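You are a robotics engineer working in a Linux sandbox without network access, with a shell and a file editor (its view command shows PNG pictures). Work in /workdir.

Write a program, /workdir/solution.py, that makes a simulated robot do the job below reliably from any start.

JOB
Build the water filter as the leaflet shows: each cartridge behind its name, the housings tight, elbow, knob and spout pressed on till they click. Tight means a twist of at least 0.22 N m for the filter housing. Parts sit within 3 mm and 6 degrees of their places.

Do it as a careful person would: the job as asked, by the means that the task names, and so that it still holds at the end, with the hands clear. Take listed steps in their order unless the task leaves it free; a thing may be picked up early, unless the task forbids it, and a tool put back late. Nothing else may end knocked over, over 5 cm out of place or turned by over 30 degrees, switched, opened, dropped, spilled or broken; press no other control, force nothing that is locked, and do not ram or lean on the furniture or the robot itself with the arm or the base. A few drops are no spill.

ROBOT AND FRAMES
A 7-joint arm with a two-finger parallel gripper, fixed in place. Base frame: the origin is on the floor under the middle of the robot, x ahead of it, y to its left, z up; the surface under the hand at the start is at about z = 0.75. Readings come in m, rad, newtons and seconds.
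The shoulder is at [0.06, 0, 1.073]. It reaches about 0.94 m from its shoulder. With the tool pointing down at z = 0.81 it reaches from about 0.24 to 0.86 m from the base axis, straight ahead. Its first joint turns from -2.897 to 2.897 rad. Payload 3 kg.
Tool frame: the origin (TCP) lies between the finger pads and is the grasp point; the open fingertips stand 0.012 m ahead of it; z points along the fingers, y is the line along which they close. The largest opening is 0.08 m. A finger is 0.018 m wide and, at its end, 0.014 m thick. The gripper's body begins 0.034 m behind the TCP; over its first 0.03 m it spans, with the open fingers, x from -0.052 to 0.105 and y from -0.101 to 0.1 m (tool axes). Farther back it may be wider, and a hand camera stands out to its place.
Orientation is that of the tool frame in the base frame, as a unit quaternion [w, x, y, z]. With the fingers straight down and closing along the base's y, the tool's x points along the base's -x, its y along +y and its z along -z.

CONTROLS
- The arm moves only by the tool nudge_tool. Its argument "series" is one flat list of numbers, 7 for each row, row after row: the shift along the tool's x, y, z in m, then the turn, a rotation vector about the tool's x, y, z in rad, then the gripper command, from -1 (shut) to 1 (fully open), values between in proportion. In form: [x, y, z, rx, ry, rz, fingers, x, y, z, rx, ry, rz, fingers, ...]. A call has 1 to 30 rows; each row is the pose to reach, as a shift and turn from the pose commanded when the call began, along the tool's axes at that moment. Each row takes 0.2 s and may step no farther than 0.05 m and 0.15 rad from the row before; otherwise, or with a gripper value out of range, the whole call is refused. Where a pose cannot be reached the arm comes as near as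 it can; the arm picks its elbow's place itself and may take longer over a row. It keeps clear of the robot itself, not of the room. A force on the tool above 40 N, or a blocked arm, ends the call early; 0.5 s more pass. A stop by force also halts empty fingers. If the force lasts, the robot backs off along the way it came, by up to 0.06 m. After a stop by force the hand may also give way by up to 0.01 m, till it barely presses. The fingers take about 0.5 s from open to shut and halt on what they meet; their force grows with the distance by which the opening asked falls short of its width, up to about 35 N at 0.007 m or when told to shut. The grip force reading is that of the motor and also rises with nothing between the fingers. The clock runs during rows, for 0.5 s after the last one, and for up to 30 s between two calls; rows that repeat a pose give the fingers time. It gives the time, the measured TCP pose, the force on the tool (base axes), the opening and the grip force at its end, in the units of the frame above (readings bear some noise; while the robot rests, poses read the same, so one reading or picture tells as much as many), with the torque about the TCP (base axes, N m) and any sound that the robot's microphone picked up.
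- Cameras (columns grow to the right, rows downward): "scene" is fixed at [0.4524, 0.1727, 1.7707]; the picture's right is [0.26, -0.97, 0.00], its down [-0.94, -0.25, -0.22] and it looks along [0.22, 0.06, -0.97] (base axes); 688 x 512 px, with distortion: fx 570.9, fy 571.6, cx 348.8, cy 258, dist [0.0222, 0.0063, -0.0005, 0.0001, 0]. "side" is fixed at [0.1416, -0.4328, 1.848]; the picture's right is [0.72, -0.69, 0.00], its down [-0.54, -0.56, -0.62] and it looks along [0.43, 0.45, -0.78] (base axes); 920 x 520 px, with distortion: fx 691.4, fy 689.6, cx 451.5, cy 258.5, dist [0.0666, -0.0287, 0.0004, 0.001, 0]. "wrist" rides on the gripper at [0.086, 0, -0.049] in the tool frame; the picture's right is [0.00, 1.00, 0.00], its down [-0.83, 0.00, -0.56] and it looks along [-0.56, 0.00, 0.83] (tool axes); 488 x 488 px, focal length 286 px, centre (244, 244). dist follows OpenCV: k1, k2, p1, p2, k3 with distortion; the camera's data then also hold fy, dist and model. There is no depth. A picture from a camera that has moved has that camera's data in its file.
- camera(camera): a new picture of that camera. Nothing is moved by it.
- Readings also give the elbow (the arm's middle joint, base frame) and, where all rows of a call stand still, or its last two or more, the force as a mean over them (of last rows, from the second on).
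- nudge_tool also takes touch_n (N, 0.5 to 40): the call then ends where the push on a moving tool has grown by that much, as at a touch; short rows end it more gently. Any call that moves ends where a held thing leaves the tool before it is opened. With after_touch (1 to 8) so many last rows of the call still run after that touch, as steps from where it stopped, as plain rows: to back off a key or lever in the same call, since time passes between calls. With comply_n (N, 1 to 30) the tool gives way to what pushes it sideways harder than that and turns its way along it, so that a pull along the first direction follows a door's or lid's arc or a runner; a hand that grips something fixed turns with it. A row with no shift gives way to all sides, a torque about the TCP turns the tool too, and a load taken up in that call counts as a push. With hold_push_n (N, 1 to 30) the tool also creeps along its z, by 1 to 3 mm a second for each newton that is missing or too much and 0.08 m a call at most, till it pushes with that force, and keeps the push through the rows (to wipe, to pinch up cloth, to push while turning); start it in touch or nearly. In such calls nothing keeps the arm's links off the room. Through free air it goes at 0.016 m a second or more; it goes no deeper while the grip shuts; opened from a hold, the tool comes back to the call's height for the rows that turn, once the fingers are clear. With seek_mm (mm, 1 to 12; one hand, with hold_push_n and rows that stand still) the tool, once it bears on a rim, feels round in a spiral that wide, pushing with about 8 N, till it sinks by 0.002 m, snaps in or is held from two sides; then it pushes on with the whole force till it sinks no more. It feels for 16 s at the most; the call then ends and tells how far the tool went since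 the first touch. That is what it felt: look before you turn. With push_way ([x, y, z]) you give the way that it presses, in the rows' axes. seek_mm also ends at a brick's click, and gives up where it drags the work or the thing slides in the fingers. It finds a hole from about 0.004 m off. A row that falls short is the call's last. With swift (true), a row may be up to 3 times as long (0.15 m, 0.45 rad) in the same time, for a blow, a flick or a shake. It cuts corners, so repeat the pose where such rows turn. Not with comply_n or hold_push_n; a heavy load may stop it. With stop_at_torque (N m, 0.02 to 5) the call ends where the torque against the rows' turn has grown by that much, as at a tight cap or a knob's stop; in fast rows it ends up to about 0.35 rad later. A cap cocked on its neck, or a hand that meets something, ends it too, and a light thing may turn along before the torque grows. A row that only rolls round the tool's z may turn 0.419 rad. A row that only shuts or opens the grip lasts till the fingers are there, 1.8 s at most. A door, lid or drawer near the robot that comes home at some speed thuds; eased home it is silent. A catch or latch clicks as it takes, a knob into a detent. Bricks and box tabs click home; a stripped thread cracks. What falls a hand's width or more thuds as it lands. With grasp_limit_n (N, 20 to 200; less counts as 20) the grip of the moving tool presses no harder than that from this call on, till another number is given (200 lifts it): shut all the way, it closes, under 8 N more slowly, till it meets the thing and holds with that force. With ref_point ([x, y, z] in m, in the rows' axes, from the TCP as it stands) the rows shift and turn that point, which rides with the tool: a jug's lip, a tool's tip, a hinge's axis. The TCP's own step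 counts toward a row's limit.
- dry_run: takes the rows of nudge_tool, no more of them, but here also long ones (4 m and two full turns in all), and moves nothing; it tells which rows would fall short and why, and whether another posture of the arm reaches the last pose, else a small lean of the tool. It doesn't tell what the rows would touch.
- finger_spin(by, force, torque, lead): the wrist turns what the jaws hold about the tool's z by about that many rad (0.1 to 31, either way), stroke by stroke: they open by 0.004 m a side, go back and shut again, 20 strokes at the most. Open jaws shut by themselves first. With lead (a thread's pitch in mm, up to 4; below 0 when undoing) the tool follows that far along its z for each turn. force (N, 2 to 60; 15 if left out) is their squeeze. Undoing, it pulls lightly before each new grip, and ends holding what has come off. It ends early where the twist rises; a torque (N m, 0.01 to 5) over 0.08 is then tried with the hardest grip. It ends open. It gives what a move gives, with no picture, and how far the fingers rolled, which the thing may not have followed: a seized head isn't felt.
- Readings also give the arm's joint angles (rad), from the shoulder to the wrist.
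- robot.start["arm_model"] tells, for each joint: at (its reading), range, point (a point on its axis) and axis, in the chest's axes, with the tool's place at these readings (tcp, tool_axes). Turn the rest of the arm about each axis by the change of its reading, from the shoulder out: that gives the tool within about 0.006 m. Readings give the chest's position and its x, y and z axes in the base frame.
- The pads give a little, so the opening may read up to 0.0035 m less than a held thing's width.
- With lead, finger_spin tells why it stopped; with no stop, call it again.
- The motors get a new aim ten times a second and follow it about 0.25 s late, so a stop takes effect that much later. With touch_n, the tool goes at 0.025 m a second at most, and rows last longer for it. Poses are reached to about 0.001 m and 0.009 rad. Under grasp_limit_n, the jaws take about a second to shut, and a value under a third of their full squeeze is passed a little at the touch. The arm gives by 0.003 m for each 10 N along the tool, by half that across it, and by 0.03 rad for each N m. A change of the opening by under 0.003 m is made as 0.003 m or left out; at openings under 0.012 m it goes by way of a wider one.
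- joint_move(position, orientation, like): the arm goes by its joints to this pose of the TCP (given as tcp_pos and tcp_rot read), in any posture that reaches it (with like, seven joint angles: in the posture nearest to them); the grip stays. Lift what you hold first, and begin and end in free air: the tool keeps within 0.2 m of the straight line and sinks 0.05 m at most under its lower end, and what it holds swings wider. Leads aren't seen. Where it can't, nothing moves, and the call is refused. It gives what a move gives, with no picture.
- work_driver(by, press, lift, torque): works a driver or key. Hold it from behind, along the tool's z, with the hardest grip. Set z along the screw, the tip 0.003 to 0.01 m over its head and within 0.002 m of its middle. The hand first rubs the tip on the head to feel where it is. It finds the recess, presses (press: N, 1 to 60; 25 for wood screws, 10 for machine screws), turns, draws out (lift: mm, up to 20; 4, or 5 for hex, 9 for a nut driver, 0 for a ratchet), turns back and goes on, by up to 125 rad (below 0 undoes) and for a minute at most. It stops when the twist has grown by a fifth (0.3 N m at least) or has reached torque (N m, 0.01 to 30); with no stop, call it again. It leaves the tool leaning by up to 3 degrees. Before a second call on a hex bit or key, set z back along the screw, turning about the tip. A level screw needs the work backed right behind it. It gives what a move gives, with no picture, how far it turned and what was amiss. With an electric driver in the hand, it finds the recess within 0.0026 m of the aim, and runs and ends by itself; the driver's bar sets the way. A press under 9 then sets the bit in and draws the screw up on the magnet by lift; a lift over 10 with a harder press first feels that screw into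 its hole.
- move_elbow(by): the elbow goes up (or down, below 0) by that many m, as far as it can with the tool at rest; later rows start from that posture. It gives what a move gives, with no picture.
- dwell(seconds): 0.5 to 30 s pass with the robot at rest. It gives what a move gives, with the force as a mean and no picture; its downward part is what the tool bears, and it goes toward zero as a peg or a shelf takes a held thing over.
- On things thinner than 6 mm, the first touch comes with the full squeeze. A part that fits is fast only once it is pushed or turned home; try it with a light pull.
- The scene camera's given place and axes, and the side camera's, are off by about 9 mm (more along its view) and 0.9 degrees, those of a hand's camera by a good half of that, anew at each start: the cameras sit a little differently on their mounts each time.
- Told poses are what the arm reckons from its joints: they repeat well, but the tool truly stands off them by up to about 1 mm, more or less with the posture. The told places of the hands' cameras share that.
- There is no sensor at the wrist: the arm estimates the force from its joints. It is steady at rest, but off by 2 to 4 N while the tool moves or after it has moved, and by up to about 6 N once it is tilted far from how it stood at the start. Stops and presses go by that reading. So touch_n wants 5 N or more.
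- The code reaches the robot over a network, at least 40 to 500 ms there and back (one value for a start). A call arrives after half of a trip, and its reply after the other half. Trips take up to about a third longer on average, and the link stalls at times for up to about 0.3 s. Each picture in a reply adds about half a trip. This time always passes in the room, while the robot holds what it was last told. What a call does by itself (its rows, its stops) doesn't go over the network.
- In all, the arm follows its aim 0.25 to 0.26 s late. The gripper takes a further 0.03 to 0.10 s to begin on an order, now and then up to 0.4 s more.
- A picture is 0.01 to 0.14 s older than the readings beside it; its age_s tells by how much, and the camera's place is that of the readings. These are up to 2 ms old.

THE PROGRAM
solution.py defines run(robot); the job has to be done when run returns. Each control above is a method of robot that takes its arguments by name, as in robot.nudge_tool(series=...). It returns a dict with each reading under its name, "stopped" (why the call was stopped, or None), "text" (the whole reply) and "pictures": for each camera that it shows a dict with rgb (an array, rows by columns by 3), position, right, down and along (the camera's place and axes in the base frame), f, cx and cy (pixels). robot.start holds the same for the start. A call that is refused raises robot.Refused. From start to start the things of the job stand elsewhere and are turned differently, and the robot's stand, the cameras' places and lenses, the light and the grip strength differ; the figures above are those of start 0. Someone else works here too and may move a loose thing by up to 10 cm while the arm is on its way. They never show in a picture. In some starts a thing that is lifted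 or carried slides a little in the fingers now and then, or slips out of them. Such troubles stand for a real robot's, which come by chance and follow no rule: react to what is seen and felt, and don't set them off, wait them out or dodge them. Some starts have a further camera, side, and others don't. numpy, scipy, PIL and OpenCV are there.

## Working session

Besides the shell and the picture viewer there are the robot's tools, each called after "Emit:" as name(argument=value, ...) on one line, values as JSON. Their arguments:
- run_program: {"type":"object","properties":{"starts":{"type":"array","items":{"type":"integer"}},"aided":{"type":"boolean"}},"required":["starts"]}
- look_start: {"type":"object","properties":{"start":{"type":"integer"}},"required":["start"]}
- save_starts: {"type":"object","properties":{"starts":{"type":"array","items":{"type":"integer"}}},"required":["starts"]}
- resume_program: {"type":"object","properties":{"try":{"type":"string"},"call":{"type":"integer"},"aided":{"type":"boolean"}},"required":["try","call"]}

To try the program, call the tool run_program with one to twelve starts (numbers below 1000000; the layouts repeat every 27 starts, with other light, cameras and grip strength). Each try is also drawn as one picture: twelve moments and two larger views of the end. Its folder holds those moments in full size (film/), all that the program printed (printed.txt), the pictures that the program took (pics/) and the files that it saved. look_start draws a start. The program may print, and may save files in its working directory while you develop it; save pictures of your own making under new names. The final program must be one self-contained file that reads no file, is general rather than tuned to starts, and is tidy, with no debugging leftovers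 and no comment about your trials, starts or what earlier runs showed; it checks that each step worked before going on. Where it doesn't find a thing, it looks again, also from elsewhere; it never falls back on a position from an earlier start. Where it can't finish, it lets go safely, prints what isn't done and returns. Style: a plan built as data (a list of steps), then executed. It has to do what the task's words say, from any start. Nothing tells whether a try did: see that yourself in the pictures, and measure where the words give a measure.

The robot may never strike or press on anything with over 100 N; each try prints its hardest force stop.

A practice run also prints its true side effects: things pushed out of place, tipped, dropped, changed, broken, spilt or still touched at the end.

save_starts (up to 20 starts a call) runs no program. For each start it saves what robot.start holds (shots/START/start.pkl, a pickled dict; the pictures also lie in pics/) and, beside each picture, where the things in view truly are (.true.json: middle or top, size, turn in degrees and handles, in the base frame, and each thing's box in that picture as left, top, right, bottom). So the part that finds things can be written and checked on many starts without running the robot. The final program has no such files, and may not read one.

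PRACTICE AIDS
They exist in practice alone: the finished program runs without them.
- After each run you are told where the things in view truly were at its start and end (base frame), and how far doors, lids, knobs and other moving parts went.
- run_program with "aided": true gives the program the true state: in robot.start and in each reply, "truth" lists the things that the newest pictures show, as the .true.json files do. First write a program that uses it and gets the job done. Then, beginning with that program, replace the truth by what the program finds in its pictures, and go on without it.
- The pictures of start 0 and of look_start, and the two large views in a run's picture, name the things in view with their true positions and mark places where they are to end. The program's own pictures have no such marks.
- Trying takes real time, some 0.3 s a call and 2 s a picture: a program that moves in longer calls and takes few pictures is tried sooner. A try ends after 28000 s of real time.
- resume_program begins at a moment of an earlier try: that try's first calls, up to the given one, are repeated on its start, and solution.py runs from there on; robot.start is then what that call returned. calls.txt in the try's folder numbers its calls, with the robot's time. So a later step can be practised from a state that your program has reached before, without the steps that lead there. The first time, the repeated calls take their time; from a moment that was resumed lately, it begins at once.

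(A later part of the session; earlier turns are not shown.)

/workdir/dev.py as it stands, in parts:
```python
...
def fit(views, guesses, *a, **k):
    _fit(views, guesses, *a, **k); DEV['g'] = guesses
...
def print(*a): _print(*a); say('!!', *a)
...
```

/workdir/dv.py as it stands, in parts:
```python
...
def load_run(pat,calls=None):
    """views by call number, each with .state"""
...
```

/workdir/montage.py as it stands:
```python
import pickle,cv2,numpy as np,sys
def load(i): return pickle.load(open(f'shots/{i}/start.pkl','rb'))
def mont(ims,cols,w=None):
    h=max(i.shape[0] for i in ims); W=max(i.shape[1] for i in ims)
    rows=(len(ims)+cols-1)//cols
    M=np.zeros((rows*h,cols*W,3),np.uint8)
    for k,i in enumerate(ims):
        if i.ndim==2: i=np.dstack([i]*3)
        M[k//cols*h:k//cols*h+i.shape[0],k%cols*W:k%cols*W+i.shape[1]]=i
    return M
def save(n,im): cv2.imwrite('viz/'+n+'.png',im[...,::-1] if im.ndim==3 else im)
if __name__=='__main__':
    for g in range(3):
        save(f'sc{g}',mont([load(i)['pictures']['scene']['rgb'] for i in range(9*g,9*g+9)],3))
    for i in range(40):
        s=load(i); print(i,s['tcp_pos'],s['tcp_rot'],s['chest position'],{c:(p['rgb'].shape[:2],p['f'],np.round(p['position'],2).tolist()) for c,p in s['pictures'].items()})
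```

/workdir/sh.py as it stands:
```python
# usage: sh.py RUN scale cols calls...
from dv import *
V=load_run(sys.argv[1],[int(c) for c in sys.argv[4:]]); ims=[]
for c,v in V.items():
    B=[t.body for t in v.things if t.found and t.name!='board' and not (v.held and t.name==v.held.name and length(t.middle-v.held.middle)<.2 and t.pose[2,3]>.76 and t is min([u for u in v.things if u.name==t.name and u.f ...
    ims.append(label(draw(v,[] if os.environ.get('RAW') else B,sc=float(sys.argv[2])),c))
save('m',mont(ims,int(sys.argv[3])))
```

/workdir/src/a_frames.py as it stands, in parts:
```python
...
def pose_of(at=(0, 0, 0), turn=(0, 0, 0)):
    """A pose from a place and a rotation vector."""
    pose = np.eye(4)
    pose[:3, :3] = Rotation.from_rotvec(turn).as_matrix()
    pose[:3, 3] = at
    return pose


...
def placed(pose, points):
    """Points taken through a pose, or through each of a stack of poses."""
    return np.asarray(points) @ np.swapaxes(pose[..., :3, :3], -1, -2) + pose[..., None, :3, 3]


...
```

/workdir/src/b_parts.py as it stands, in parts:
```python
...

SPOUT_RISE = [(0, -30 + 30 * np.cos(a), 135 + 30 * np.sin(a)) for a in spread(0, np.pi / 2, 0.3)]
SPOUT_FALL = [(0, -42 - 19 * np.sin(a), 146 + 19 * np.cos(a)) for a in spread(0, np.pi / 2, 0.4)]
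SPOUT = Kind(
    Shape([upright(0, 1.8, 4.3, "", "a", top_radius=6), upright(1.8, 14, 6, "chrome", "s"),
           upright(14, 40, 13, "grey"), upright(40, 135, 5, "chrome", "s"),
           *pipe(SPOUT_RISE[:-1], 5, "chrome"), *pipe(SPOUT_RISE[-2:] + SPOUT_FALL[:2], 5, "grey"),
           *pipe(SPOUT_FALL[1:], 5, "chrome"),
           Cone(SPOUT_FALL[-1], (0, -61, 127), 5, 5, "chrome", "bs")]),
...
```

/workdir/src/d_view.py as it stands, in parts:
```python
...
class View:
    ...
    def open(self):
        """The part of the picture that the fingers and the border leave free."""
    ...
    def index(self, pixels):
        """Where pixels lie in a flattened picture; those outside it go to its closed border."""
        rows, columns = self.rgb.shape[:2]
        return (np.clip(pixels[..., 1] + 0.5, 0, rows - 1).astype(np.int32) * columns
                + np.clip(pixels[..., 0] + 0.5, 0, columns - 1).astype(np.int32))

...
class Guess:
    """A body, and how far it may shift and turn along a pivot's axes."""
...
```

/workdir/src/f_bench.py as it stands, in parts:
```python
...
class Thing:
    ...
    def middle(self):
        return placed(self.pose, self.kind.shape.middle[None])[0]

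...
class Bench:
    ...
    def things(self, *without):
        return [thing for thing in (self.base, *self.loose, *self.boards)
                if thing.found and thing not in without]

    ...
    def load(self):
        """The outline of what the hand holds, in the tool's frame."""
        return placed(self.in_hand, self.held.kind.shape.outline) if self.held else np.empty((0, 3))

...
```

Emit:
run_program(starts=[1,6], aided=true)

```text
start 1: the program ran to its end; ended at 1466 s after 541 calls; force stops 0; side effects: none; picture: runs/015_start1/film.png
truly, at the start (base frame, m): filter base middle [0.642, 0.096, 0.779], turned -32.0 degrees; seal ring middle [0.575, 0.315, 0.768], turned 92.0 degrees; sediment cartridge middle [0.785, 0.418, 0.803], turned 155.0 degrees; seal ring middle [0.673, 0.318, 0.768], turned 92.0 degrees; carbon cartridge middle [0.572, 0.415, 0.803], turned 92.0 degrees; seal ring middle [0.771, 0.321, 0.768], turned 92.0 degrees; mineral cartridge middle [0.689, 0.423, 0.803], turned 6.0 degrees; filter housing middle [0.574, -0.128, 0.822], turned -171.0 degrees; filter housing middle [0.658, -0.118, 0.822], turned 91.0 degrees; filter housing middle [0.763, -0.135, 0.822], turned 34.0 degrees; inlet elbow middle [0.549, -0.225, 0.78], turned -89.0 degrees; valve knob middle [0.648, -0.224, 0.768], turned 91.0 degrees; filter spout middle [0.744, -0.223, 0.844], turned -89.0 degrees; cartridge board middle [0.671, 0.366, 0.758], turned -88.0 degrees
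truly, at the end (base frame, m): filter base middle [0.64, 0.095, 0.779], turned -32.0 degrees; seal ring middle [0.656, 0.119, 0.78], turned -7.0 degrees; sediment cartridge middle [0.58, 0.164, 0.837], turned 94.0 degrees; seal ring middle [0.729, 0.073, 0.78], turned 31.0 degrees; carbon cartridge middle [0.655, 0.119, 0.837], turned -89.0 degrees; seal ring middle [0.58, 0.165, 0.78], turned -61.0 degrees; mineral cartridge middle [0.73, 0.073, 0.837], turned 80.0 degrees; filter housing middle [0.655, 0.119, 0.846], turned -6.0 degrees; filter housing middle [0.58, 0.165, 0.846], turned -37.0 degrees; filter housing middle [0.73, 0.073, 0.846], turned -163.0 degrees; inlet elbow middle [0.519, 0.104, 0.8], turned -33.0 degrees; valve knob middle [0.616, 0.056, 0.794], turned -166.0 degrees; filter spout middle [0.694, -0.023, 0.865], turned -32.0 degrees; filter leaflet middle [0.945, 0.097, 0.883], turned -90.0 degrees; housing board middle [0.659, -0.166, 0.762], turned -89.0 degrees
knob: it did not find its way in
spout: the part slipped from the fingers
spout: it came to rest too high
spout: it has slid in the fingers
spout: the part slipped from the fingers
Not done: []

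start 6: the program ran to its end; ended at 1218 s after 460 calls; force stops 0; side effects: none; picture: runs/015_start6/film.png
truly, at the start (base frame, m): filter base middle [0.679, 0.069, 0.779], turned -22.0 degrees; seal ring middle [0.577, 0.324, 0.768], turned 90.0 degrees; sediment cartridge middle [0.773, 0.424, 0.803], turned 90.0 degrees; seal ring middle [0.675, 0.324, 0.768], turned 90.0 degrees; carbon cartridge middle [0.589, 0.428, 0.803], turned -156.0 degrees; seal ring middle [0.773, 0.324, 0.768], turned 90.0 degrees; mineral cartridge middle [0.677, 0.443, 0.803], turned 169.0 degrees; filter housing middle [0.553, -0.134, 0.822], turned 93.0 degrees; filter housing middle [0.65, -0.129, 0.822], turned 93.0 degrees; filter housing middle [0.746, -0.11, 0.822], turned -138.0 degrees; inlet elbow middle [0.545, -0.241, 0.78], turned -87.0 degrees; valve knob middle [0.628, -0.232, 0.768], turned -63.0 degrees; filter spout middle [0.74, -0.232, 0.844], turned -87.0 degrees; cartridge board middle [0.675, 0.372, 0.758], turned -90.0 degrees
truly, at the end (base frame, m): filter base middle [0.677, 0.068, 0.779], turned -22.0 degrees; seal ring middle [0.688, 0.094, 0.78], turned 123.0 degrees; sediment cartridge middle [0.606, 0.126, 0.837], turned 130.0 degrees; seal ring middle [0.606, 0.127, 0.78], turned 26.0 degrees; carbon cartridge middle [0.688, 0.094, 0.837], turned -13.0 degrees; seal ring middle [0.769, 0.061, 0.78], turned 69.0 degrees; mineral cartridge middle [0.769, 0.061, 0.837], turned -168.0 degrees; filter housing middle [0.769, 0.061, 0.846], turned -64.0 degrees; filter housing middle [0.606, 0.127, 0.846], turned 73.0 degrees; filter housing middle [0.688, 0.094, 0.846], turned -170.0 degrees; inlet elbow middle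 [0.556, 0.056, 0.8], turned -25.0 degrees; valve knob middle [0.66, 0.025, 0.795], turned 53.0 degrees; filter spout middle [0.75, -0.039, 0.865], turned -22.0 degrees; filter leaflet middle [0.95, 0.159, 0.883], turned -90.0 degrees; housing board middle [0.653, -0.178, 0.762], turned -87.0 degrees
Not done: []
```

```bash
cd /workdir; awk '/STEP elbow/{p=1} p' runs/015_start1/trace.txt | grep -v "support base" | cut -c1-200; echo; awk '/STEP housing/{p=1} p' runs/015_start6/trace.txt | grep -v "support base" | cut -c1-200 | sed -n '1,16p;48,200p'
```

```text
[357] STEP elbow t=1067
[360]   stayed elbow True 0.55 err[1.4, -1.3, -0.9] z0.76 t0 y-89.0
[360]   grasp elbow w19 lean 31.8
[363]   support elbow 0.73 err[0.8, -1.1, -0.2] z0.76 t0 y-89.0
[367]   grasped w=18.2 bias [-0.5, 0.4, -0.3] [-0.7, -0.2, 0.1] 0.47
[369]   hold sup 0.66 err[0.8, -0.1, -0.7] z0.785 t0 y-89.0
[369]   bring to base lean 30.0
[372]   hold sup 0.73 err[0.9, 0.7, -0.5] z0.823 t1 y-31.0
[375]   hold [0.9, 0.3, -0.1] [0.3, 0.5, -1.5] sup 0.73 err[0.3, 0.0, -0.5] z0.799 t0 y-31.0
[378]     nudge_tool {'touch_n': 14} z=0.8228 F [1.5, 0.6, 0.3] w 0.0181 stopped in row 5: TOUCH
[379]     nudge_tool {'touch_n': 14} z=0.8228 F [1.0, 0.9, 0.7] w 0.0181 stopped in row 2: TOUCH
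[379]   feel left 22.1
[380]     nudge_tool {'touch_n': 22} z=0.8124 F [-1.5, 2.0, 0.4] w 0.0181 stopped in row 5: TOUCH
[381]     nudge_tool {'touch_n': 22} z=0.8124 F [-1.2, 3.1, -0.9] w 0.0182 heard: snap | stopped in row 3: TOUCH
[381]   feel left 11.7
[382]     nudge_tool {'touch_n': 30} z=0.8122 F [0.8, 0.4, -0.7] w 0.0182 heard: pop | stopped in row 3: TOUCH
[383]     nudge_tool {'touch_n': 30} z=0.8123 F [-0.2, 0.1, -0.6] w 0.0182 stopped in row 3: TOUCH
[383]   feel left 11.6
[384]     nudge_tool {} z=0.8123 F [-0.1, 0.9, -0.5] w 0.0352 heard: snap
[391]   inspect elbow [0.9, -1.0] 1.6 sup [0.74, 0.81] err[1.0, 0.0, -0.3] z0.78 t0 y-33.0
[391] STEP knob t=1141
[394]   stayed knob True 0.85 err[0.1, -1.2, -1.5] z0.758 t0
[394]   grasp knob w29 lean 20.2
[397]   support knob 0.66 err[0.2, -1.3, -0.5] z0.758 t0
[401]   grasped w=28.6 bias [-0.5, 1.5, 0.1] [0.6, -0.1, 0.4] 0.81
[403]   hold sup 0.86 err[0.9, -1.2, -0.7] z0.783 t0
[403]   bring to base lean 20.0
[407]   hold [0.6, 0.4, 0.4] [-0.4, 0.2, -0.2] sup 0.84 err[0.8, 1.1, -1.0] z0.861 t0
[410]   hold [0.6, -0.1, -0.9] [-0.3, -0.6, 0.5] sup 0.75 err[-0.4, 1.0, -0.8] z0.801 t1
[413]     nudge_tool {'touch_n': 14} z=0.8101 F [-1.2, 2.5, 2.6] w 0.0286 stopped in row 4: TOUCH
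[414]     nudge_tool {'touch_n': 14} z=0.8100 F [0.2, 1.4, -0.5] w 0.0286 stopped in row 3: TOUCH
[414]   feel left 20.1
[415]     nudge_tool {'touch_n': 22} z=0.8099 F [0.5, 1.0, -0.6] w 0.0286 stopped in row 4: TOUCH
[416]     nudge_tool {'touch_n': 22} z=0.8097 F [0.5, 0.5, 0.6] w 0.0286 stopped in row 4: TOUCH
[416]   feel left 19.8
[417]     nudge_tool {'touch_n': 30} z=0.8098 F [-2.6, 0.1, 4.8] w 0.0286 stopped in row 4: TOUCH
[418]     nudge_tool {'touch_n': 30} z=0.8104 F [-1.4, 0.0, 6.1] w 0.0286 stopped in row 4: TOUCH
[418]   feel left 20.6
[418] !! knob: it did not find its way in
[420]   hold sup 0.86 err[0.4, 0.9, -0.6] z0.816 t1
[420]   bring to base lean 19.9
[422]   hold sup 0.79 err[0.1, 0.2, -0.3] z0.86 t1
[425]   hold sup 0.84 err[0.9, 0.0, -0.6] z0.801 t1
[427]     nudge_tool {'touch_n': 14} z=0.8018 F [1.2, 2.1, -1.4] w 0.0286 heard: snap | stopped in row 5: TOUCH
[428]     nudge_tool {'touch_n': 14} z=0.8018 F [-0.8, 3.3, 0.1] w 0.0286 stopped in row 3: TOUCH
[428]   feel left 12.3
[429]     nudge_tool {'touch_n': 22} z=0.8017 F [-1.8, 3.3, 0.8] w 0.0286 stopped in row 3: TOUCH
[430]     nudge_tool {'touch_n': 22} z=0.8017 F [-1.4, 4.1, 0.6] w 0.0286 stopped in row 3: TOUCH
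[430]   feel left 12.2
[431]     nudge_tool {'touch_n': 30} z=0.8016 F [-1.9, 3.4, 1.4] w 0.0286 stopped in row 3: TOUCH
[432]     nudge_tool {'touch_n': 30} z=0.8015 F [-3.8, 2.6, 1.9] w 0.0288 stopped in row 3: TOUCH
[432]   feel left 12.0
[440]   inspect knob [0.2, -1.1] 0.5 sup [0.69, 0.75] err[-0.1, -0.4, -1.6] z0.784 t0
[440] STEP spout t=1241
[443]   stayed spout True 0.47 err[1.4, 0.7, -6.0] z0.756 t4 y-90.0
[443]   grasp spout w10 lean 4.4
[448]   support spout 0.59 err[1.3, -0.5, -2.3] z0.756 t4 y-90.0
[453]   grasped w=9.3 bias [-0.4, -2.0, -0.2] [-0.6, -0.0, 0.6] 0.73
[455]   hold [-0.5, 0.4, -0.0] [-0.1, 1.3, -0.3] sup 0.74 err[0.3, 0.1, -2.3] z0.781 t4 y-90.0
[455]   bring to base lean 1.2
[456]     nudge_tool {} z=0.9599 F [1.1, -0.6, -0.2] w 0.0 stopped in row 10: the held thing left the tool; the commanded pose is now the measured one
[456] !! spout: the part slipped from the fingers
[458]   FIND spout
[463]   spot spout True 2 err[1.7, -1.2, -0.8] z0.75 t94 y162.0
[465]   stayed spout True 0.55 err[1.8, 0.1, -3.8] z0.75 t94 y162.0
[465]   grasp spout w10 lean 27.6
[470]   support spout 0.58 err[1.4, -1.5, -3.4] z0.75 t94 y162.0
[472]     nudge_tool {'touch_n': 8.0} z=0.7730 F [-1.0, 1.0, 0.4] w 0.024 stopped in row 6: TOUCH
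[473]   feel left 1.7
[475]   grasped w=8.8 bias [-0.4, 1.1, 0.0] [0.6, -0.3, -0.7] 0.67
[477]   hold sup 0.64 err[0.7, 0.4, -1.9] z0.772 t94 y152.0
[477]   bring to board lean 64.9
[480]   hold [0.1, -0.5, 1.0] [0.2, -1.0, -0.7] sup 0.58 err[2.0, 2.3, -2.0] z0.796 t1 y-119.0
[480]   support board 0.88 err[0.1, -0.2, -9.0] z0.75 t0 y-89.0
[483]   hold [0.3, -0.2, 1.5] [-0.2, -0.6, -0.3] sup 0.56 err[3.0, 3.3, -2.7] z0.779 t1 y-119.0
[483]   support board 0.84 err[0.1, 0.0, -8.8] z0.75 t0 y-89.0
[486]     nudge_tool {'touch_n': 8.0} z=0.8961 F [-0.6, 0.9, 1.4] w 0.0088 stopped in row 4: TOUCH
[487]     nudge_tool {'touch_n': 8.0} z=0.8961 F [0.0, 1.5, 0.7] w 0.0088 stopped in row 3: TOUCH
[487]   feel left 17.0
[487] !! spout: it came to rest too high
[489]   hold sup 0.56 err[3.2, 4.0, -2.3] z0.798 t2 y-119.0
[489]   bring to board lean 63.4
[492]   hold [-1.1, -0.5, -2.1] [-0.5, 2.0, 0.5] sup 0.29 err[1.5, 1.3, -1.5] z0.797 t1 y-119.0
[492] !! spout: it has slid in the fingers
[494]   hold sup 0.70 err[2.2, 0.7, -1.0] z0.822 t1 y-119.0
[494]   bring to board lean 65.4
[496]   hold sup 0.70 err[2.4, 0.9, -1.1] z0.795 t1 y-119.0
[496]   support board 0.89 err[0.1, 0.2, -8.7] z0.75 t0 y-89.0
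[499]   hold sup 0.71 err[2.4, 1.4, -0.5] z0.779 t1 y-120.0
[499]   support board 0.86 err[0.1, 0.2, -8.7] z0.75 t0 y-89.0
[501]     nudge_tool {'touch_n': 8.0} z=0.8981 F [-0.3, 0.7, 1.7] w 0.0 stopped in row 1: the held thing left the tool; the commanded pose is now the measured one
[501] !! spout: the part slipped from the fingers
[503]   FIND spout
[510]   spot spout True 2 err[1.4, -0.9, -0.6] z0.754 t6 y-107.0
[513]   stayed spout True 0.39 err[2.0, -1.4, -4.3] z0.754 t6 y-107.0
[513]   grasp spout w10 lean 5.9
[517]   support spout 0.76 err[1.7, -1.0, -2.5] z0.754 t6 y-107.0
[522]   grasped w=9.3 bias [0.7, -2.3, -0.8] [-1.1, -0.3, -0.0] 0.74
[524]   hold [0.2, 0.1, -0.3] [0.0, 1.5, -0.2] sup 0.76 err[-0.1, -0.7, -3.0] z0.779 t6 y-107.0
[524]   bring to base lean 1.4
[526]   hold sup 0.82 err[1.0, 0.1, -2.3] z0.816 t2 y-32.0
[528]   hold [0.8, -0.0, 0.7] [-0.0, -0.2, 0.3] sup 0.86 err[0.4, -0.6, -3.0] z0.8 t1 y-32.0
[530]     nudge_tool {'touch_n': 14} z=0.9214 F [2.4, 3.6, -0.6] w 0.0093 heard: snap | stopped in row 7: TOUCH
[531]     nudge_tool {'touch_n': 14} z=0.9214 F [-0.2, 2.4, 0.8] w 0.0093 stopped in row 2: TOUCH
[531]   feel left 8.5
[532]   feel left 8.5
[533]   feel left 8.4
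[541]   inspect spout [0.9, -1.6] 0.7 sup [0.73, 0.73] err[1.0, -1.0, -1.2] z0.78 t0 y-32.0
[541] !! Not done: []

[236] STEP housing t=530
[239]   stayed housing True 0.78 err[0.9, -0.7, -1.1] z0.758 t0
[239]   grasp housing w40 lean 0.1
[242]   support housing 0.54 err[0.9, -0.6, -0.2] z0.758 t0
[247]   grasped w=39.1 bias [-0.2, 0.6, 0.3] [0.2, 0.2, 0.0] 0.58
[249]   hold sup 0.60 err[0.1, 0.2, 0.1] z0.783 t0
[249]   bring to base lean 0.1
[252]   hold sup 0.68 err[0.7, 0.2, -0.3] z0.904 t0
[254]   hold sup 0.67 err[0.6, 0.5, 0.5] z0.887 t1
[258]   hold sup 0.65 err[0.4, 0.8, -0.2] z0.799 t1
[260]     nudge_tool {'touch_n': 8.0} z=0.9142 F [-0.8, 1.5, 2.2] w 0.0391 stopped in row 3: TOUCH
[261]     nudge_tool {'touch_n': 8.0} z=0.9142 F [-0.9, 1.5, 2.3] w 0.0391 stopped in row 1: TOUCH
[261]   feel left 5.0
[268]     finger_spin {'by': 16, 'force': 30, 'torque': 0.32, 'lead': 3.0} z=0.9102 F [0.1, 0.3, -0.7] w 0.0589 fingers rolled: 16.005 | strokes: 6
[269]     finger_spin {'by': 16, 'force': 30, 'torque': 0.32, 'lead': 3.0} z=0.9089 F [-1.3, 1.5, -0.9] w 0.0591 fingers rolled: 2.845 | strokes: 3 | stopped: the twist at the wrist rose to the torque
[278]   inspect housing [0.5, 0.9] 0.2 sup [0.65, 0.63] err[0.5, 0.3, 0.6] z0.782 t0
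[361]   grasp elbow w19 lean 28.2
[366]   support elbow 0.60 err[0.7, -0.3, -0.1] z0.76 t0 y-87.0
[371]   grasped w=18.4 bias [-0.2, -0.0, -0.5] [-1.7, -0.8, 1.0] 0.68
[373]   hold sup 0.73 err[-0.0, -0.1, -0.0] z0.785 t1 y-89.0
[373]   bring to base lean 30.0
[375]   hold [-0.3, 0.7, 0.3] [0.3, 1.0, -1.0] sup 0.61 err[0.2, -0.0, 0.0] z0.821 t1 y-24.0
[377]   hold sup 0.63 err[0.9, 0.4, 0.1] z0.798 t3 y-25.0
[380]     nudge_tool {'touch_n': 14} z=0.8225 F [0.5, 2.3, 1.4] w 0.0182 stopped in row 5: TOUCH
[381]     nudge_tool {'touch_n': 14} z=0.8218 F [1.7, 2.4, -0.1] w 0.0182 stopped in row 3: TOUCH
[381]   feel left 21.0
[382]     nudge_tool {'touch_n': 22} z=0.8123 F [-1.9, 4.7, -0.4] w 0.0182 heard: snap | stopped in row 5: TOUCH
[383]     nudge_tool {'touch_n': 22} z=0.8121 F [-1.6, 3.4, 0.7] w 0.0182 stopped in row 3: TOUCH
[383]   feel left 11.3
[384]     nudge_tool {'touch_n': 30} z=0.8120 F [-1.9, 1.2, 2.5] w 0.0182 heard: pop | stopped in row 3: TOUCH
[385]     nudge_tool {'touch_n': 30} z=0.8120 F [-6.8, 5.0, 28.7] w 0.0182 heard: snap
[385]   feel left 11.1
[393]   inspect elbow [0.9, -1.1] 3.0 sup [0.61, 0.54] err[-0.1, 0.7, -0.6] z0.78 t0 y-25.0
[393] STEP knob t=1082
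[396]   stayed knob True 0.79 err[1.1, -1.1, -2.5] z0.758 t0
[396]   grasp knob w29 lean 19.9
[400]   support knob 0.56 err[1.0, -1.6, -0.7] z0.758 t0
[404]   grasped w=28.8 bias [-0.5, 1.7, -0.4] [0.3, 0.3, 1.1] 0.87
[406]   hold sup 0.87 err[0.7, -0.7, -0.9] z0.783 t0
[406]   bring to base lean 20.0
[409]   hold sup 0.81 err[0.6, 1.5, -1.0] z0.861 t0
[411]   hold [1.6, 0.4, -0.5] [-0.2, 0.2, -0.6] sup 0.78 err[0.2, -0.3, -0.3] z0.801 t0
[413]     nudge_tool {'touch_n': 14} z=0.8097 F [0.0, 0.0, 0.1] w 0.0288 stopped in row 5: TOUCH
[414]     nudge_tool {'touch_n': 14} z=0.8097 F [-0.6, -1.3, 0.1] w 0.0288 stopped in row 3: TOUCH
[414]   feel left 19.4
[415]     nudge_tool {'touch_n': 22} z=0.8096 F [-1.2, -1.9, 1.5] w 0.0288 stopped in row 3: TOUCH
[416]     nudge_tool {'touch_n': 22} z=0.8101 F [-0.3, 1.6, 0.5] w 0.0288 stopped in row 3: TOUCH
[416]   feel left 19.8
[417]     nudge_tool {'touch_n': 30} z=0.8076 F [-3.3, 0.2, 5.1] w 0.0288 stopped in row 4: TOUCH
[418]     nudge_tool {'touch_n': 30} z=0.8062 F [-2.5, -0.4, 2.8] w 0.0288 stopped in row 4: TOUCH
[419]     nudge_tool {'touch_n': 30} z=0.8060 F [-1.5, 0.8, 4.4] w 0.0288 stopped in row 4: TOUCH
[419]   feel left 15.7
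[428]   inspect knob [0.5, -0.6] 0.9 sup [0.58, 0.62] err[0.5, 0.3, -1.4] z0.785 t0
[428] STEP spout t=1154
[431]   stayed spout True 0.41 err[1.4, -1.5, -3.7] z0.756 t4 y-87.0
[431]   grasp spout w10 lean 4.6
[434]   support spout 0.54 err[1.4, -1.0, -3.3] z0.756 t4 y-87.0
[439]   grasped w=9.4 bias [1.2, 1.8, -0.5] [0.9, -0.4, 0.0] 0.68
[441]   hold sup 0.70 err[1.7, -0.7, -3.0] z0.781 t4 y-88.0
[441]   bring to base lean 0.1
[444]   hold sup 0.64 err[1.6, 1.4, -3.1] z0.82 t1 y-23.0
[447]   hold [0.8, -0.1, -0.2] [0.5, 0.1, 0.6] sup 0.60 err[1.4, 0.9, -3.7] z0.803 t1 y-23.0
[449]     nudge_tool {'touch_n': 14} z=0.9221 F [1.2, 0.8, 1.4] w 0.0094 stopped in row 7: TOUCH
[450]     nudge_tool {'touch_n': 14} z=0.9223 F [-1.2, 1.7, 2.3] w 0.0094 stopped in row 2: TOUCH
[450]   feel left 9.4
[451]   feel left 9.1
[452]     nudge_tool {'touch_n': 30} z=0.9208 F [-3.7, -0.4, 28.7] w 0.0094 heard: snap
[452]   feel left 7.9
[460]   inspect spout [0.6, -2.2] 0.5 sup [0.64, 0.7] err[0.7, -0.2, -1.1] z0.78 t0 y-22.0
[460] !! Not done: []
```

View /workdir/runs/015_start1/film.png

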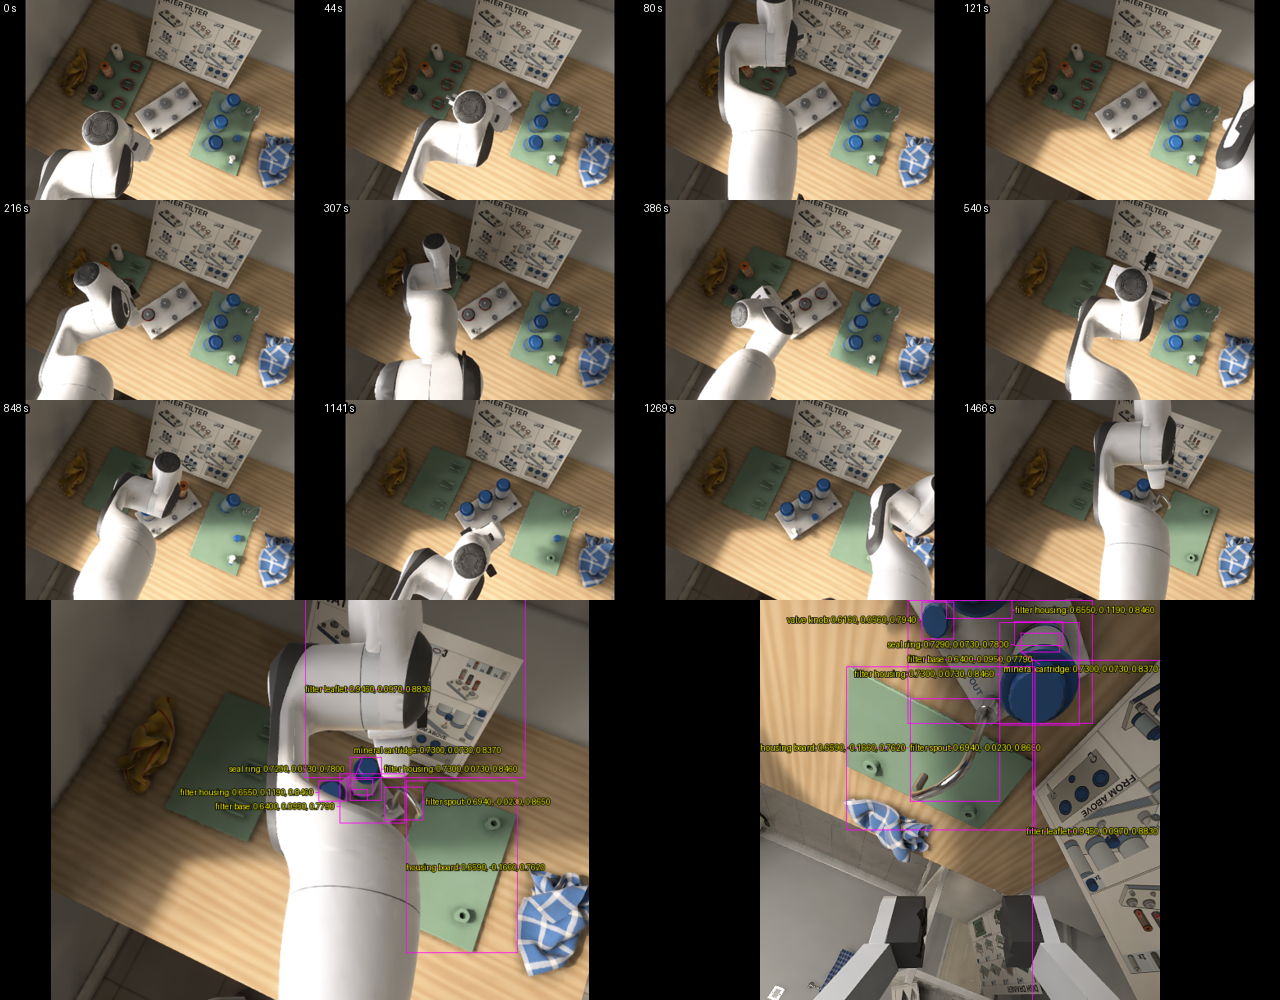

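```bash
cd /workdir && cat > lg.py <<'E'
# usage: lg.py RUN first last [name]
from dv import *
log=pickle.load(open(sorted(glob.glob(f'/workdir/runs/{sys.argv[1]}'))[-1]+'/log.pkl','rb')); nm=sys.argv[4] if len(sys.argv)>4 else None
for c in range(int(sys.argv[2]),int(sys.argv[3])+1):
    n,k,r=log[c]; T=[t for t in r.get('truth') or [] if nm and any(x in t['name'] for x in nm.split(','))]
    tt=' '.join(f"{t['centre']} t{t.get('tilt')} y{t['yaw']}" for t in T)
    if 'tcp_pos' in r:
        tool=pose_of(r['tcp_pos'],Rotation.from_quat(np.roll(r['tcp_rot'],-1)).as_rotvec())
        print(c,n[:5],'t%.0f'%r['time'],r['tcp_pos'],'z',tool[:3,2].round(3),'F',r['wrist_force'],'T',r['torque'],'w',r['gripper_width'],r.get('heard',''),(r['stopped'] or '')[:20])
    else: print(c,n,tt)
E
python lg.py 015_start6 411 427 knob,base; python lg.py 015_start1 410 432 knob,base | cut -c1-150; python sh.py 015_start6 1.3 3 409 411 447
```

```text
411 camera [0.677, 0.068, 0.779] t0 y-22.0 [0.659, 0.023, 0.811] t0 y50.0
412 nudge t1122 [0.66, 0.0233, 0.8184] z [ 0.129  0.324 -0.937] F [1.2, 2.1, -0.6] T [-0.25, -0.04, -0.02] w 0.0288  
413 nudge t1124 [0.66, 0.0231, 0.8097] z [ 0.131  0.322 -0.938] F [0.0, 0.0, 0.1] T [0.02, -0.03, -0.12] w 0.0288  stopped in row 5: th
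414 nudge t1125 [0.6601, 0.0231, 0.8097] z [ 0.131  0.322 -0.938] F [-0.6, -1.3, 0.1] T [0.17, -0.08, -0.21] w 0.0288  stopped in row 3: th
415 nudge t1127 [0.6601, 0.0232, 0.8096] z [ 0.13   0.323 -0.937] F [-1.2, -1.9, 1.5] T [0.2, -0.02, -0.12] w 0.0288  stopped in row 3: th
416 nudge t1128 [0.6603, 0.0232, 0.8101] z [ 0.141  0.328 -0.934] F [-0.3, 1.6, 0.5] T [-0.16, 0.0, -0.21] w 0.0288  stopped in row 3: th
417 nudge t1130 [0.6606, 0.0234, 0.8076] z [ 0.13   0.323 -0.937] F [-3.3, 0.2, 5.1] T [-0.05, 0.14, -0.1] w 0.0288  stopped in row 4: th
418 nudge t1132 [0.6607, 0.0232, 0.8062] z [ 0.133  0.325 -0.936] F [-2.5, -0.4, 2.8] T [0.04, -0.04, -0.06] w 0.0288  stopped in row 4: th
419 nudge t1134 [0.6612, 0.0234, 0.806] z [ 0.133  0.325 -0.936] F [-1.5, 0.8, 4.4] T [-0.22, -0.03, -0.1] w 0.0288  stopped in row 4: th
420 nudge t1136 [0.6612, 0.0234, 0.806] z [ 0.133  0.325 -0.936] F [-0.5, 0.6, -0.7] T [-0.04, -0.14, -0.1] w 0.0458  
421 nudge t1138 [0.6559, 0.0109, 0.8429] z [ 0.133  0.325 -0.936] F [0.2, 0.1, -1.0] T [0.0, 0.0, -0.25] w 0.0458  
422 nudge t1143 [0.6603, 0.028, 0.9841] z [ 0.003 -0.057 -0.998] F [-0.3, -0.5, -1.4] T [-0.04, -0.2, -0.19] w 0.0458  
423 nudge t1144 [0.6605, 0.0296, 0.9833] z [ 0.003 -0.057 -0.998] F [-0.8, 0.3, -1.0] T [-0.13, -0.27, -0.29] w 0.0458  
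424 camera [0.677, 0.068, 0.779] t0 y-22.0 [0.66, 0.025, 0.795] t0 y53.0
425 nudge t1152 [0.6351, 0.0695, 0.9772] z [ 0.097 -0.219 -0.971] F [-1.1, -0.5, -1.4] T [0.17, -0.25, -0.04] w 0.0458  
426 nudge t1153 [0.6351, 0.0695, 0.9771] z [ 0.098 -0.217 -0.971] F [-1.1, -0.6, -1.5] T [0.16, -0.26, -0.04] w 0.0458  
427 nudge t1154 [0.6361, 0.0702, 0.976] z [ 0.1   -0.227 -0.969] F [-0.7, 0.8, -0.9] T [0.05, -0.22, -0.02] w 0.0458  
410 camera [0.641, 0.095, 0.779] t0 y-31.0 [0.617, 0.054, 0.812] t1 y-151.0
411 nudge t1186 [0.6173, 0.0553, 0.818] z [ 0.11   0.323 -0.94 ] F [-0.6, 1.2, -1.1] T [-0.02, -0.16, 0.16] w 0.0286  
412 nudge t1188 [0.6169, 0.0534, 0.8179] z [ 0.11   0.323 -0.94 ] F [-0.6, 1.7, -1.3] T [-0.02, -0.1, 0.1] w 0.0286  
413 nudge t1189 [0.6171, 0.0538, 0.8101] z [ 0.11   0.321 -0.941] F [-1.2, 2.5, 2.6] T [-0.01, -0.04, 0.03] w 0.0286  stopped in row 4: th
414 nudge t1191 [0.617, 0.0537, 0.81] z [ 0.107  0.32  -0.941] F [0.2, 1.4, -0.5] T [0.02, -0.12, 0.06] w 0.0286  stopped in row 3: th
415 nudge t1193 [0.6171, 0.0538, 0.8099] z [ 0.107  0.32  -0.941] F [0.5, 1.0, -0.6] T [0.06, -0.05, 0.12] w 0.0286  stopped in row 4: th
416 nudge t1195 [0.6171, 0.054, 0.8097] z [ 0.11   0.322 -0.94 ] F [0.5, 0.5, 0.6] T [0.07, -0.06, 0.17] w 0.0286  stopped in row 4: th
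417 nudge t1196 [0.6175, 0.0538, 0.8098] z [ 0.111  0.325 -0.939] F [-2.6, 0.1, 4.8] T [-0.09, -0.05, 0.12] w 0.0286  stopped in row 4: th
418 nudge t1198 [0.6183, 0.0535, 0.8104] z [ 0.111  0.325 -0.939] F [-1.4, 0.0, 6.1] T [-0.15, -0.07, 0.13] w 0.0286  stopped in row 4: th
419 nudge t1200 [0.6181, 0.0541, 0.8339] z [ 0.112  0.326 -0.939] F [0.7, 0.9, -0.8] T [-0.06, -0.1, 0.08] w 0.0286  
420 camera [0.641, 0.095, 0.779] t0 y-31.0 [0.618, 0.055, 0.826] t1 y-150.0
421 nudge t1205 [0.6164, 0.0546, 0.8782] z [ 0.189  0.282 -0.94 ] F [0.3, 0.1, -0.2] T [0.12, -0.09, 0.28] w 0.0286  
422 camera [0.641, 0.095, 0.779] t0 y-31.0 [0.617, 0.056, 0.87] t1 y-166.0
423 nudge t1208 [0.6161, 0.0532, 0.8187] z [ 0.189  0.282 -0.94 ] F [1.2, -0.4, -1.7] T [0.2, -0.07, 0.2] w 0.0286  
424 nudge t1210 [0.6172, 0.0534, 0.8189] z [ 0.189  0.282 -0.94 ] F [0.9, -0.2, -1.4] T [0.12, -0.09, 0.16] w 0.0286  
425 camera [0.641, 0.095, 0.779] t0 y-31.0 [0.617, 0.055, 0.811] t1 y-166.0
426 nudge t1212 [0.617, 0.0534, 0.8177] z [ 0.182  0.291 -0.939] F [1.5, -0.5, -1.1] T [0.19, -0.06, 0.15] w 0.0286  
427 nudge t1214 [0.6159, 0.0546, 0.8018] z [ 0.19   0.283 -0.94 ] F [1.2, 2.1, -1.4] T [-0.17, -0.02, 0.26] w 0.0286 snap stopped in row 5: th
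428 nudge t1215 [0.616, 0.0546, 0.8018] z [ 0.19   0.287 -0.939] F [-0.8, 3.3, 0.1] T [-0.2, -0.15, 0.18] w 0.0286  stopped in row 3: th
429 nudge t1217 [0.616, 0.0548, 0.8017] z [ 0.187  0.285 -0.94 ] F [-1.8, 3.3, 0.8] T [-0.08, -0.03, 0.22] w 0.0286  stopped in row 3: th
430 nudge t1219 [0.6161, 0.0549, 0.8017] z [ 0.188  0.283 -0.94 ] F [-1.4, 4.1, 0.6] T [-0.18, -0.06, 0.23] w 0.0286  stopped in row 3: th
431 nudge t1221 [0.6161, 0.0549, 0.8016] z [ 0.19   0.292 -0.937] F [-1.9, 3.4, 1.4] T [-0.05, -0.01, 0.17] w 0.0286  stopped in row 3: th
432 nudge t1222 [0.6161, 0.0548, 0.8015] z [ 0.187  0.29  -0.939] F [-3.8, 2.6, 1.9] T [0.0, -0.16, 0.16] w 0.0288  stopped in row 3: th
```

View /workdir/viz/m.png

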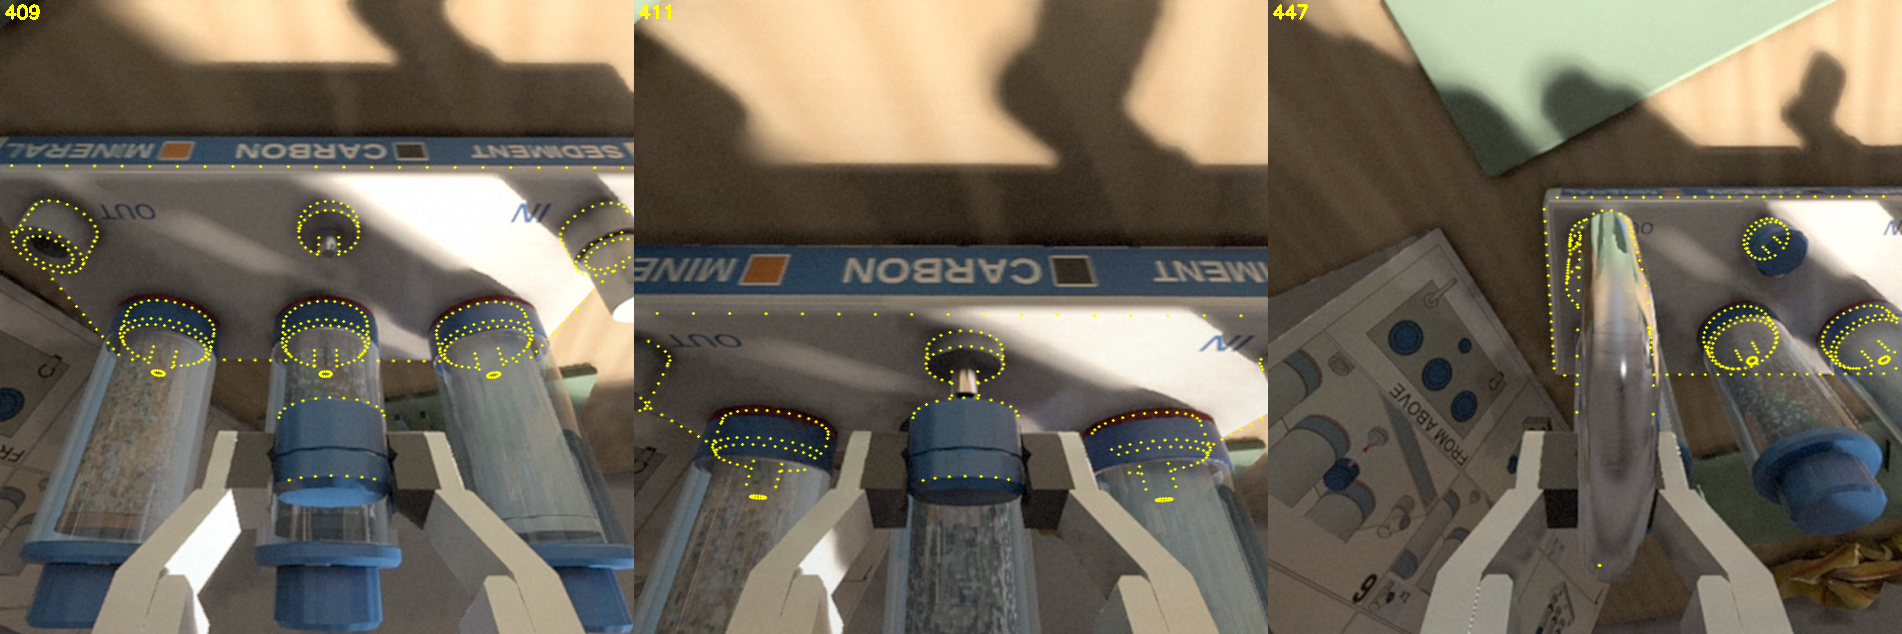

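```bash
cd /workdir && cat > t14.py <<'E'
from dv import *
src=open('src/b_parts.py').read(); a=src.index('SPOUT_RISE =')
def model(r,rc):
    ns=dict(globals()); exec(src[a:].replace(', 5, "chrome"',f', {r}, "chrome"').replace(', 5, "grey"',f', {r}, "grey"').replace('5, 5, "chrome"',f'{r}, {r}, "chrome"').replace('40, 13, "grey"',f'40, {rc}, "grey"'),ns); return ns['SPOUT']
cases=[('015_start1',[443,448]),('015_start1',[465,470]),('015_start1',[513,517]),('015_start6',[431,434]),('015_start1',[537,541]),('015_start6',[456,460])]
D=[]
for run,cs in cases:
    V=load_run(run,range(cs[0]-1,cs[1]+2)); V=[v for v in V.values() if not v.held]; print([v.call for v in V],end=' '); D.append(V)
print()
for r,rc in ((5,13),(4.8,13),(4.6,13),(4.6,12.7),(4.4,12.7)):
    K=model(r,rc); out=[]
    for V in D:
        th=V[-1].things[-1]; th.kind=K; t=[t for t in V[-1].truth if 'spout' in t['name']][0]
        p=th.pose
        g=Guess(th.body,pose_of(th.middle),[.004]*3+[.06]*3); fit(V,[g],blur=4)
        out.append(f"{((placed(g.pose,SPOUT.shape.middle[None])[0]-t['centre'])*1000).round(1)} {g.support:.2f}")
    print(r,rc,*out)
E
python t14.py; python sh.py 015_start1 1.3 3 448 470 480
```

```text
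[443, 448] [465, 470] [513, 517] [431, 434] [538, 541] [457, 460] 
5 13 [ 1.4 -0.6 -2.5] 0.65 [ 1.4 -1.5 -3.3] 0.62 [ 2.2 -1.1 -1.8] 0.63 [ 1.5 -0.4 -2.9] 0.55 [ 1.  -1.  -1.2] 0.72 [ 0.7 -0.2 -1.1] 0.69
4.8 13 [ 1.3 -0.4 -3.1] 0.70 [ 1.3 -0.4 -1.9] 0.69 [ 1.6 -0.9 -1.8] 0.68 [ 1.4 -0.5 -2.5] 0.55 [ 0.9 -1.  -1.2] 0.74 [ 0.7 -0.2 -1.1] 0.68
4.6 13 [ 1.3 -0.8 -2.5] 0.69 [ 1.2 -0.3 -1.9] 0.71 [ 3.  -1.5 -2.3] 0.66 [ 1.4 -0.3 -1.9] 0.53 [ 0.8 -1.  -1.1] 0.73 [ 0.7 -0.2 -1.1] 0.66
4.6 12.7 [ 1.3 -0.5 -3. ] 0.70 [ 1.4 -0.3 -2.1] 0.72 [ 2.7 -1.4 -1.3] 0.67 [ 1.2 -0.2 -1.8] 0.56 [ 0.9 -0.9 -1.3] 0.73 [ 0.6 -0.1 -1.2] 0.67
4.4 12.7 [ 1.4 -0.4 -4.2] 0.72 [ 0.9 -0.5 -1.8] 0.69 [ 3.8 -2.1 -4.7] 0.67 [ 1.3 -0.6 -2.6] 0.55 [ 0.8 -0.9 -1. ] 0.70 [ 0.6 -0.1 -1.3] 0.61
```

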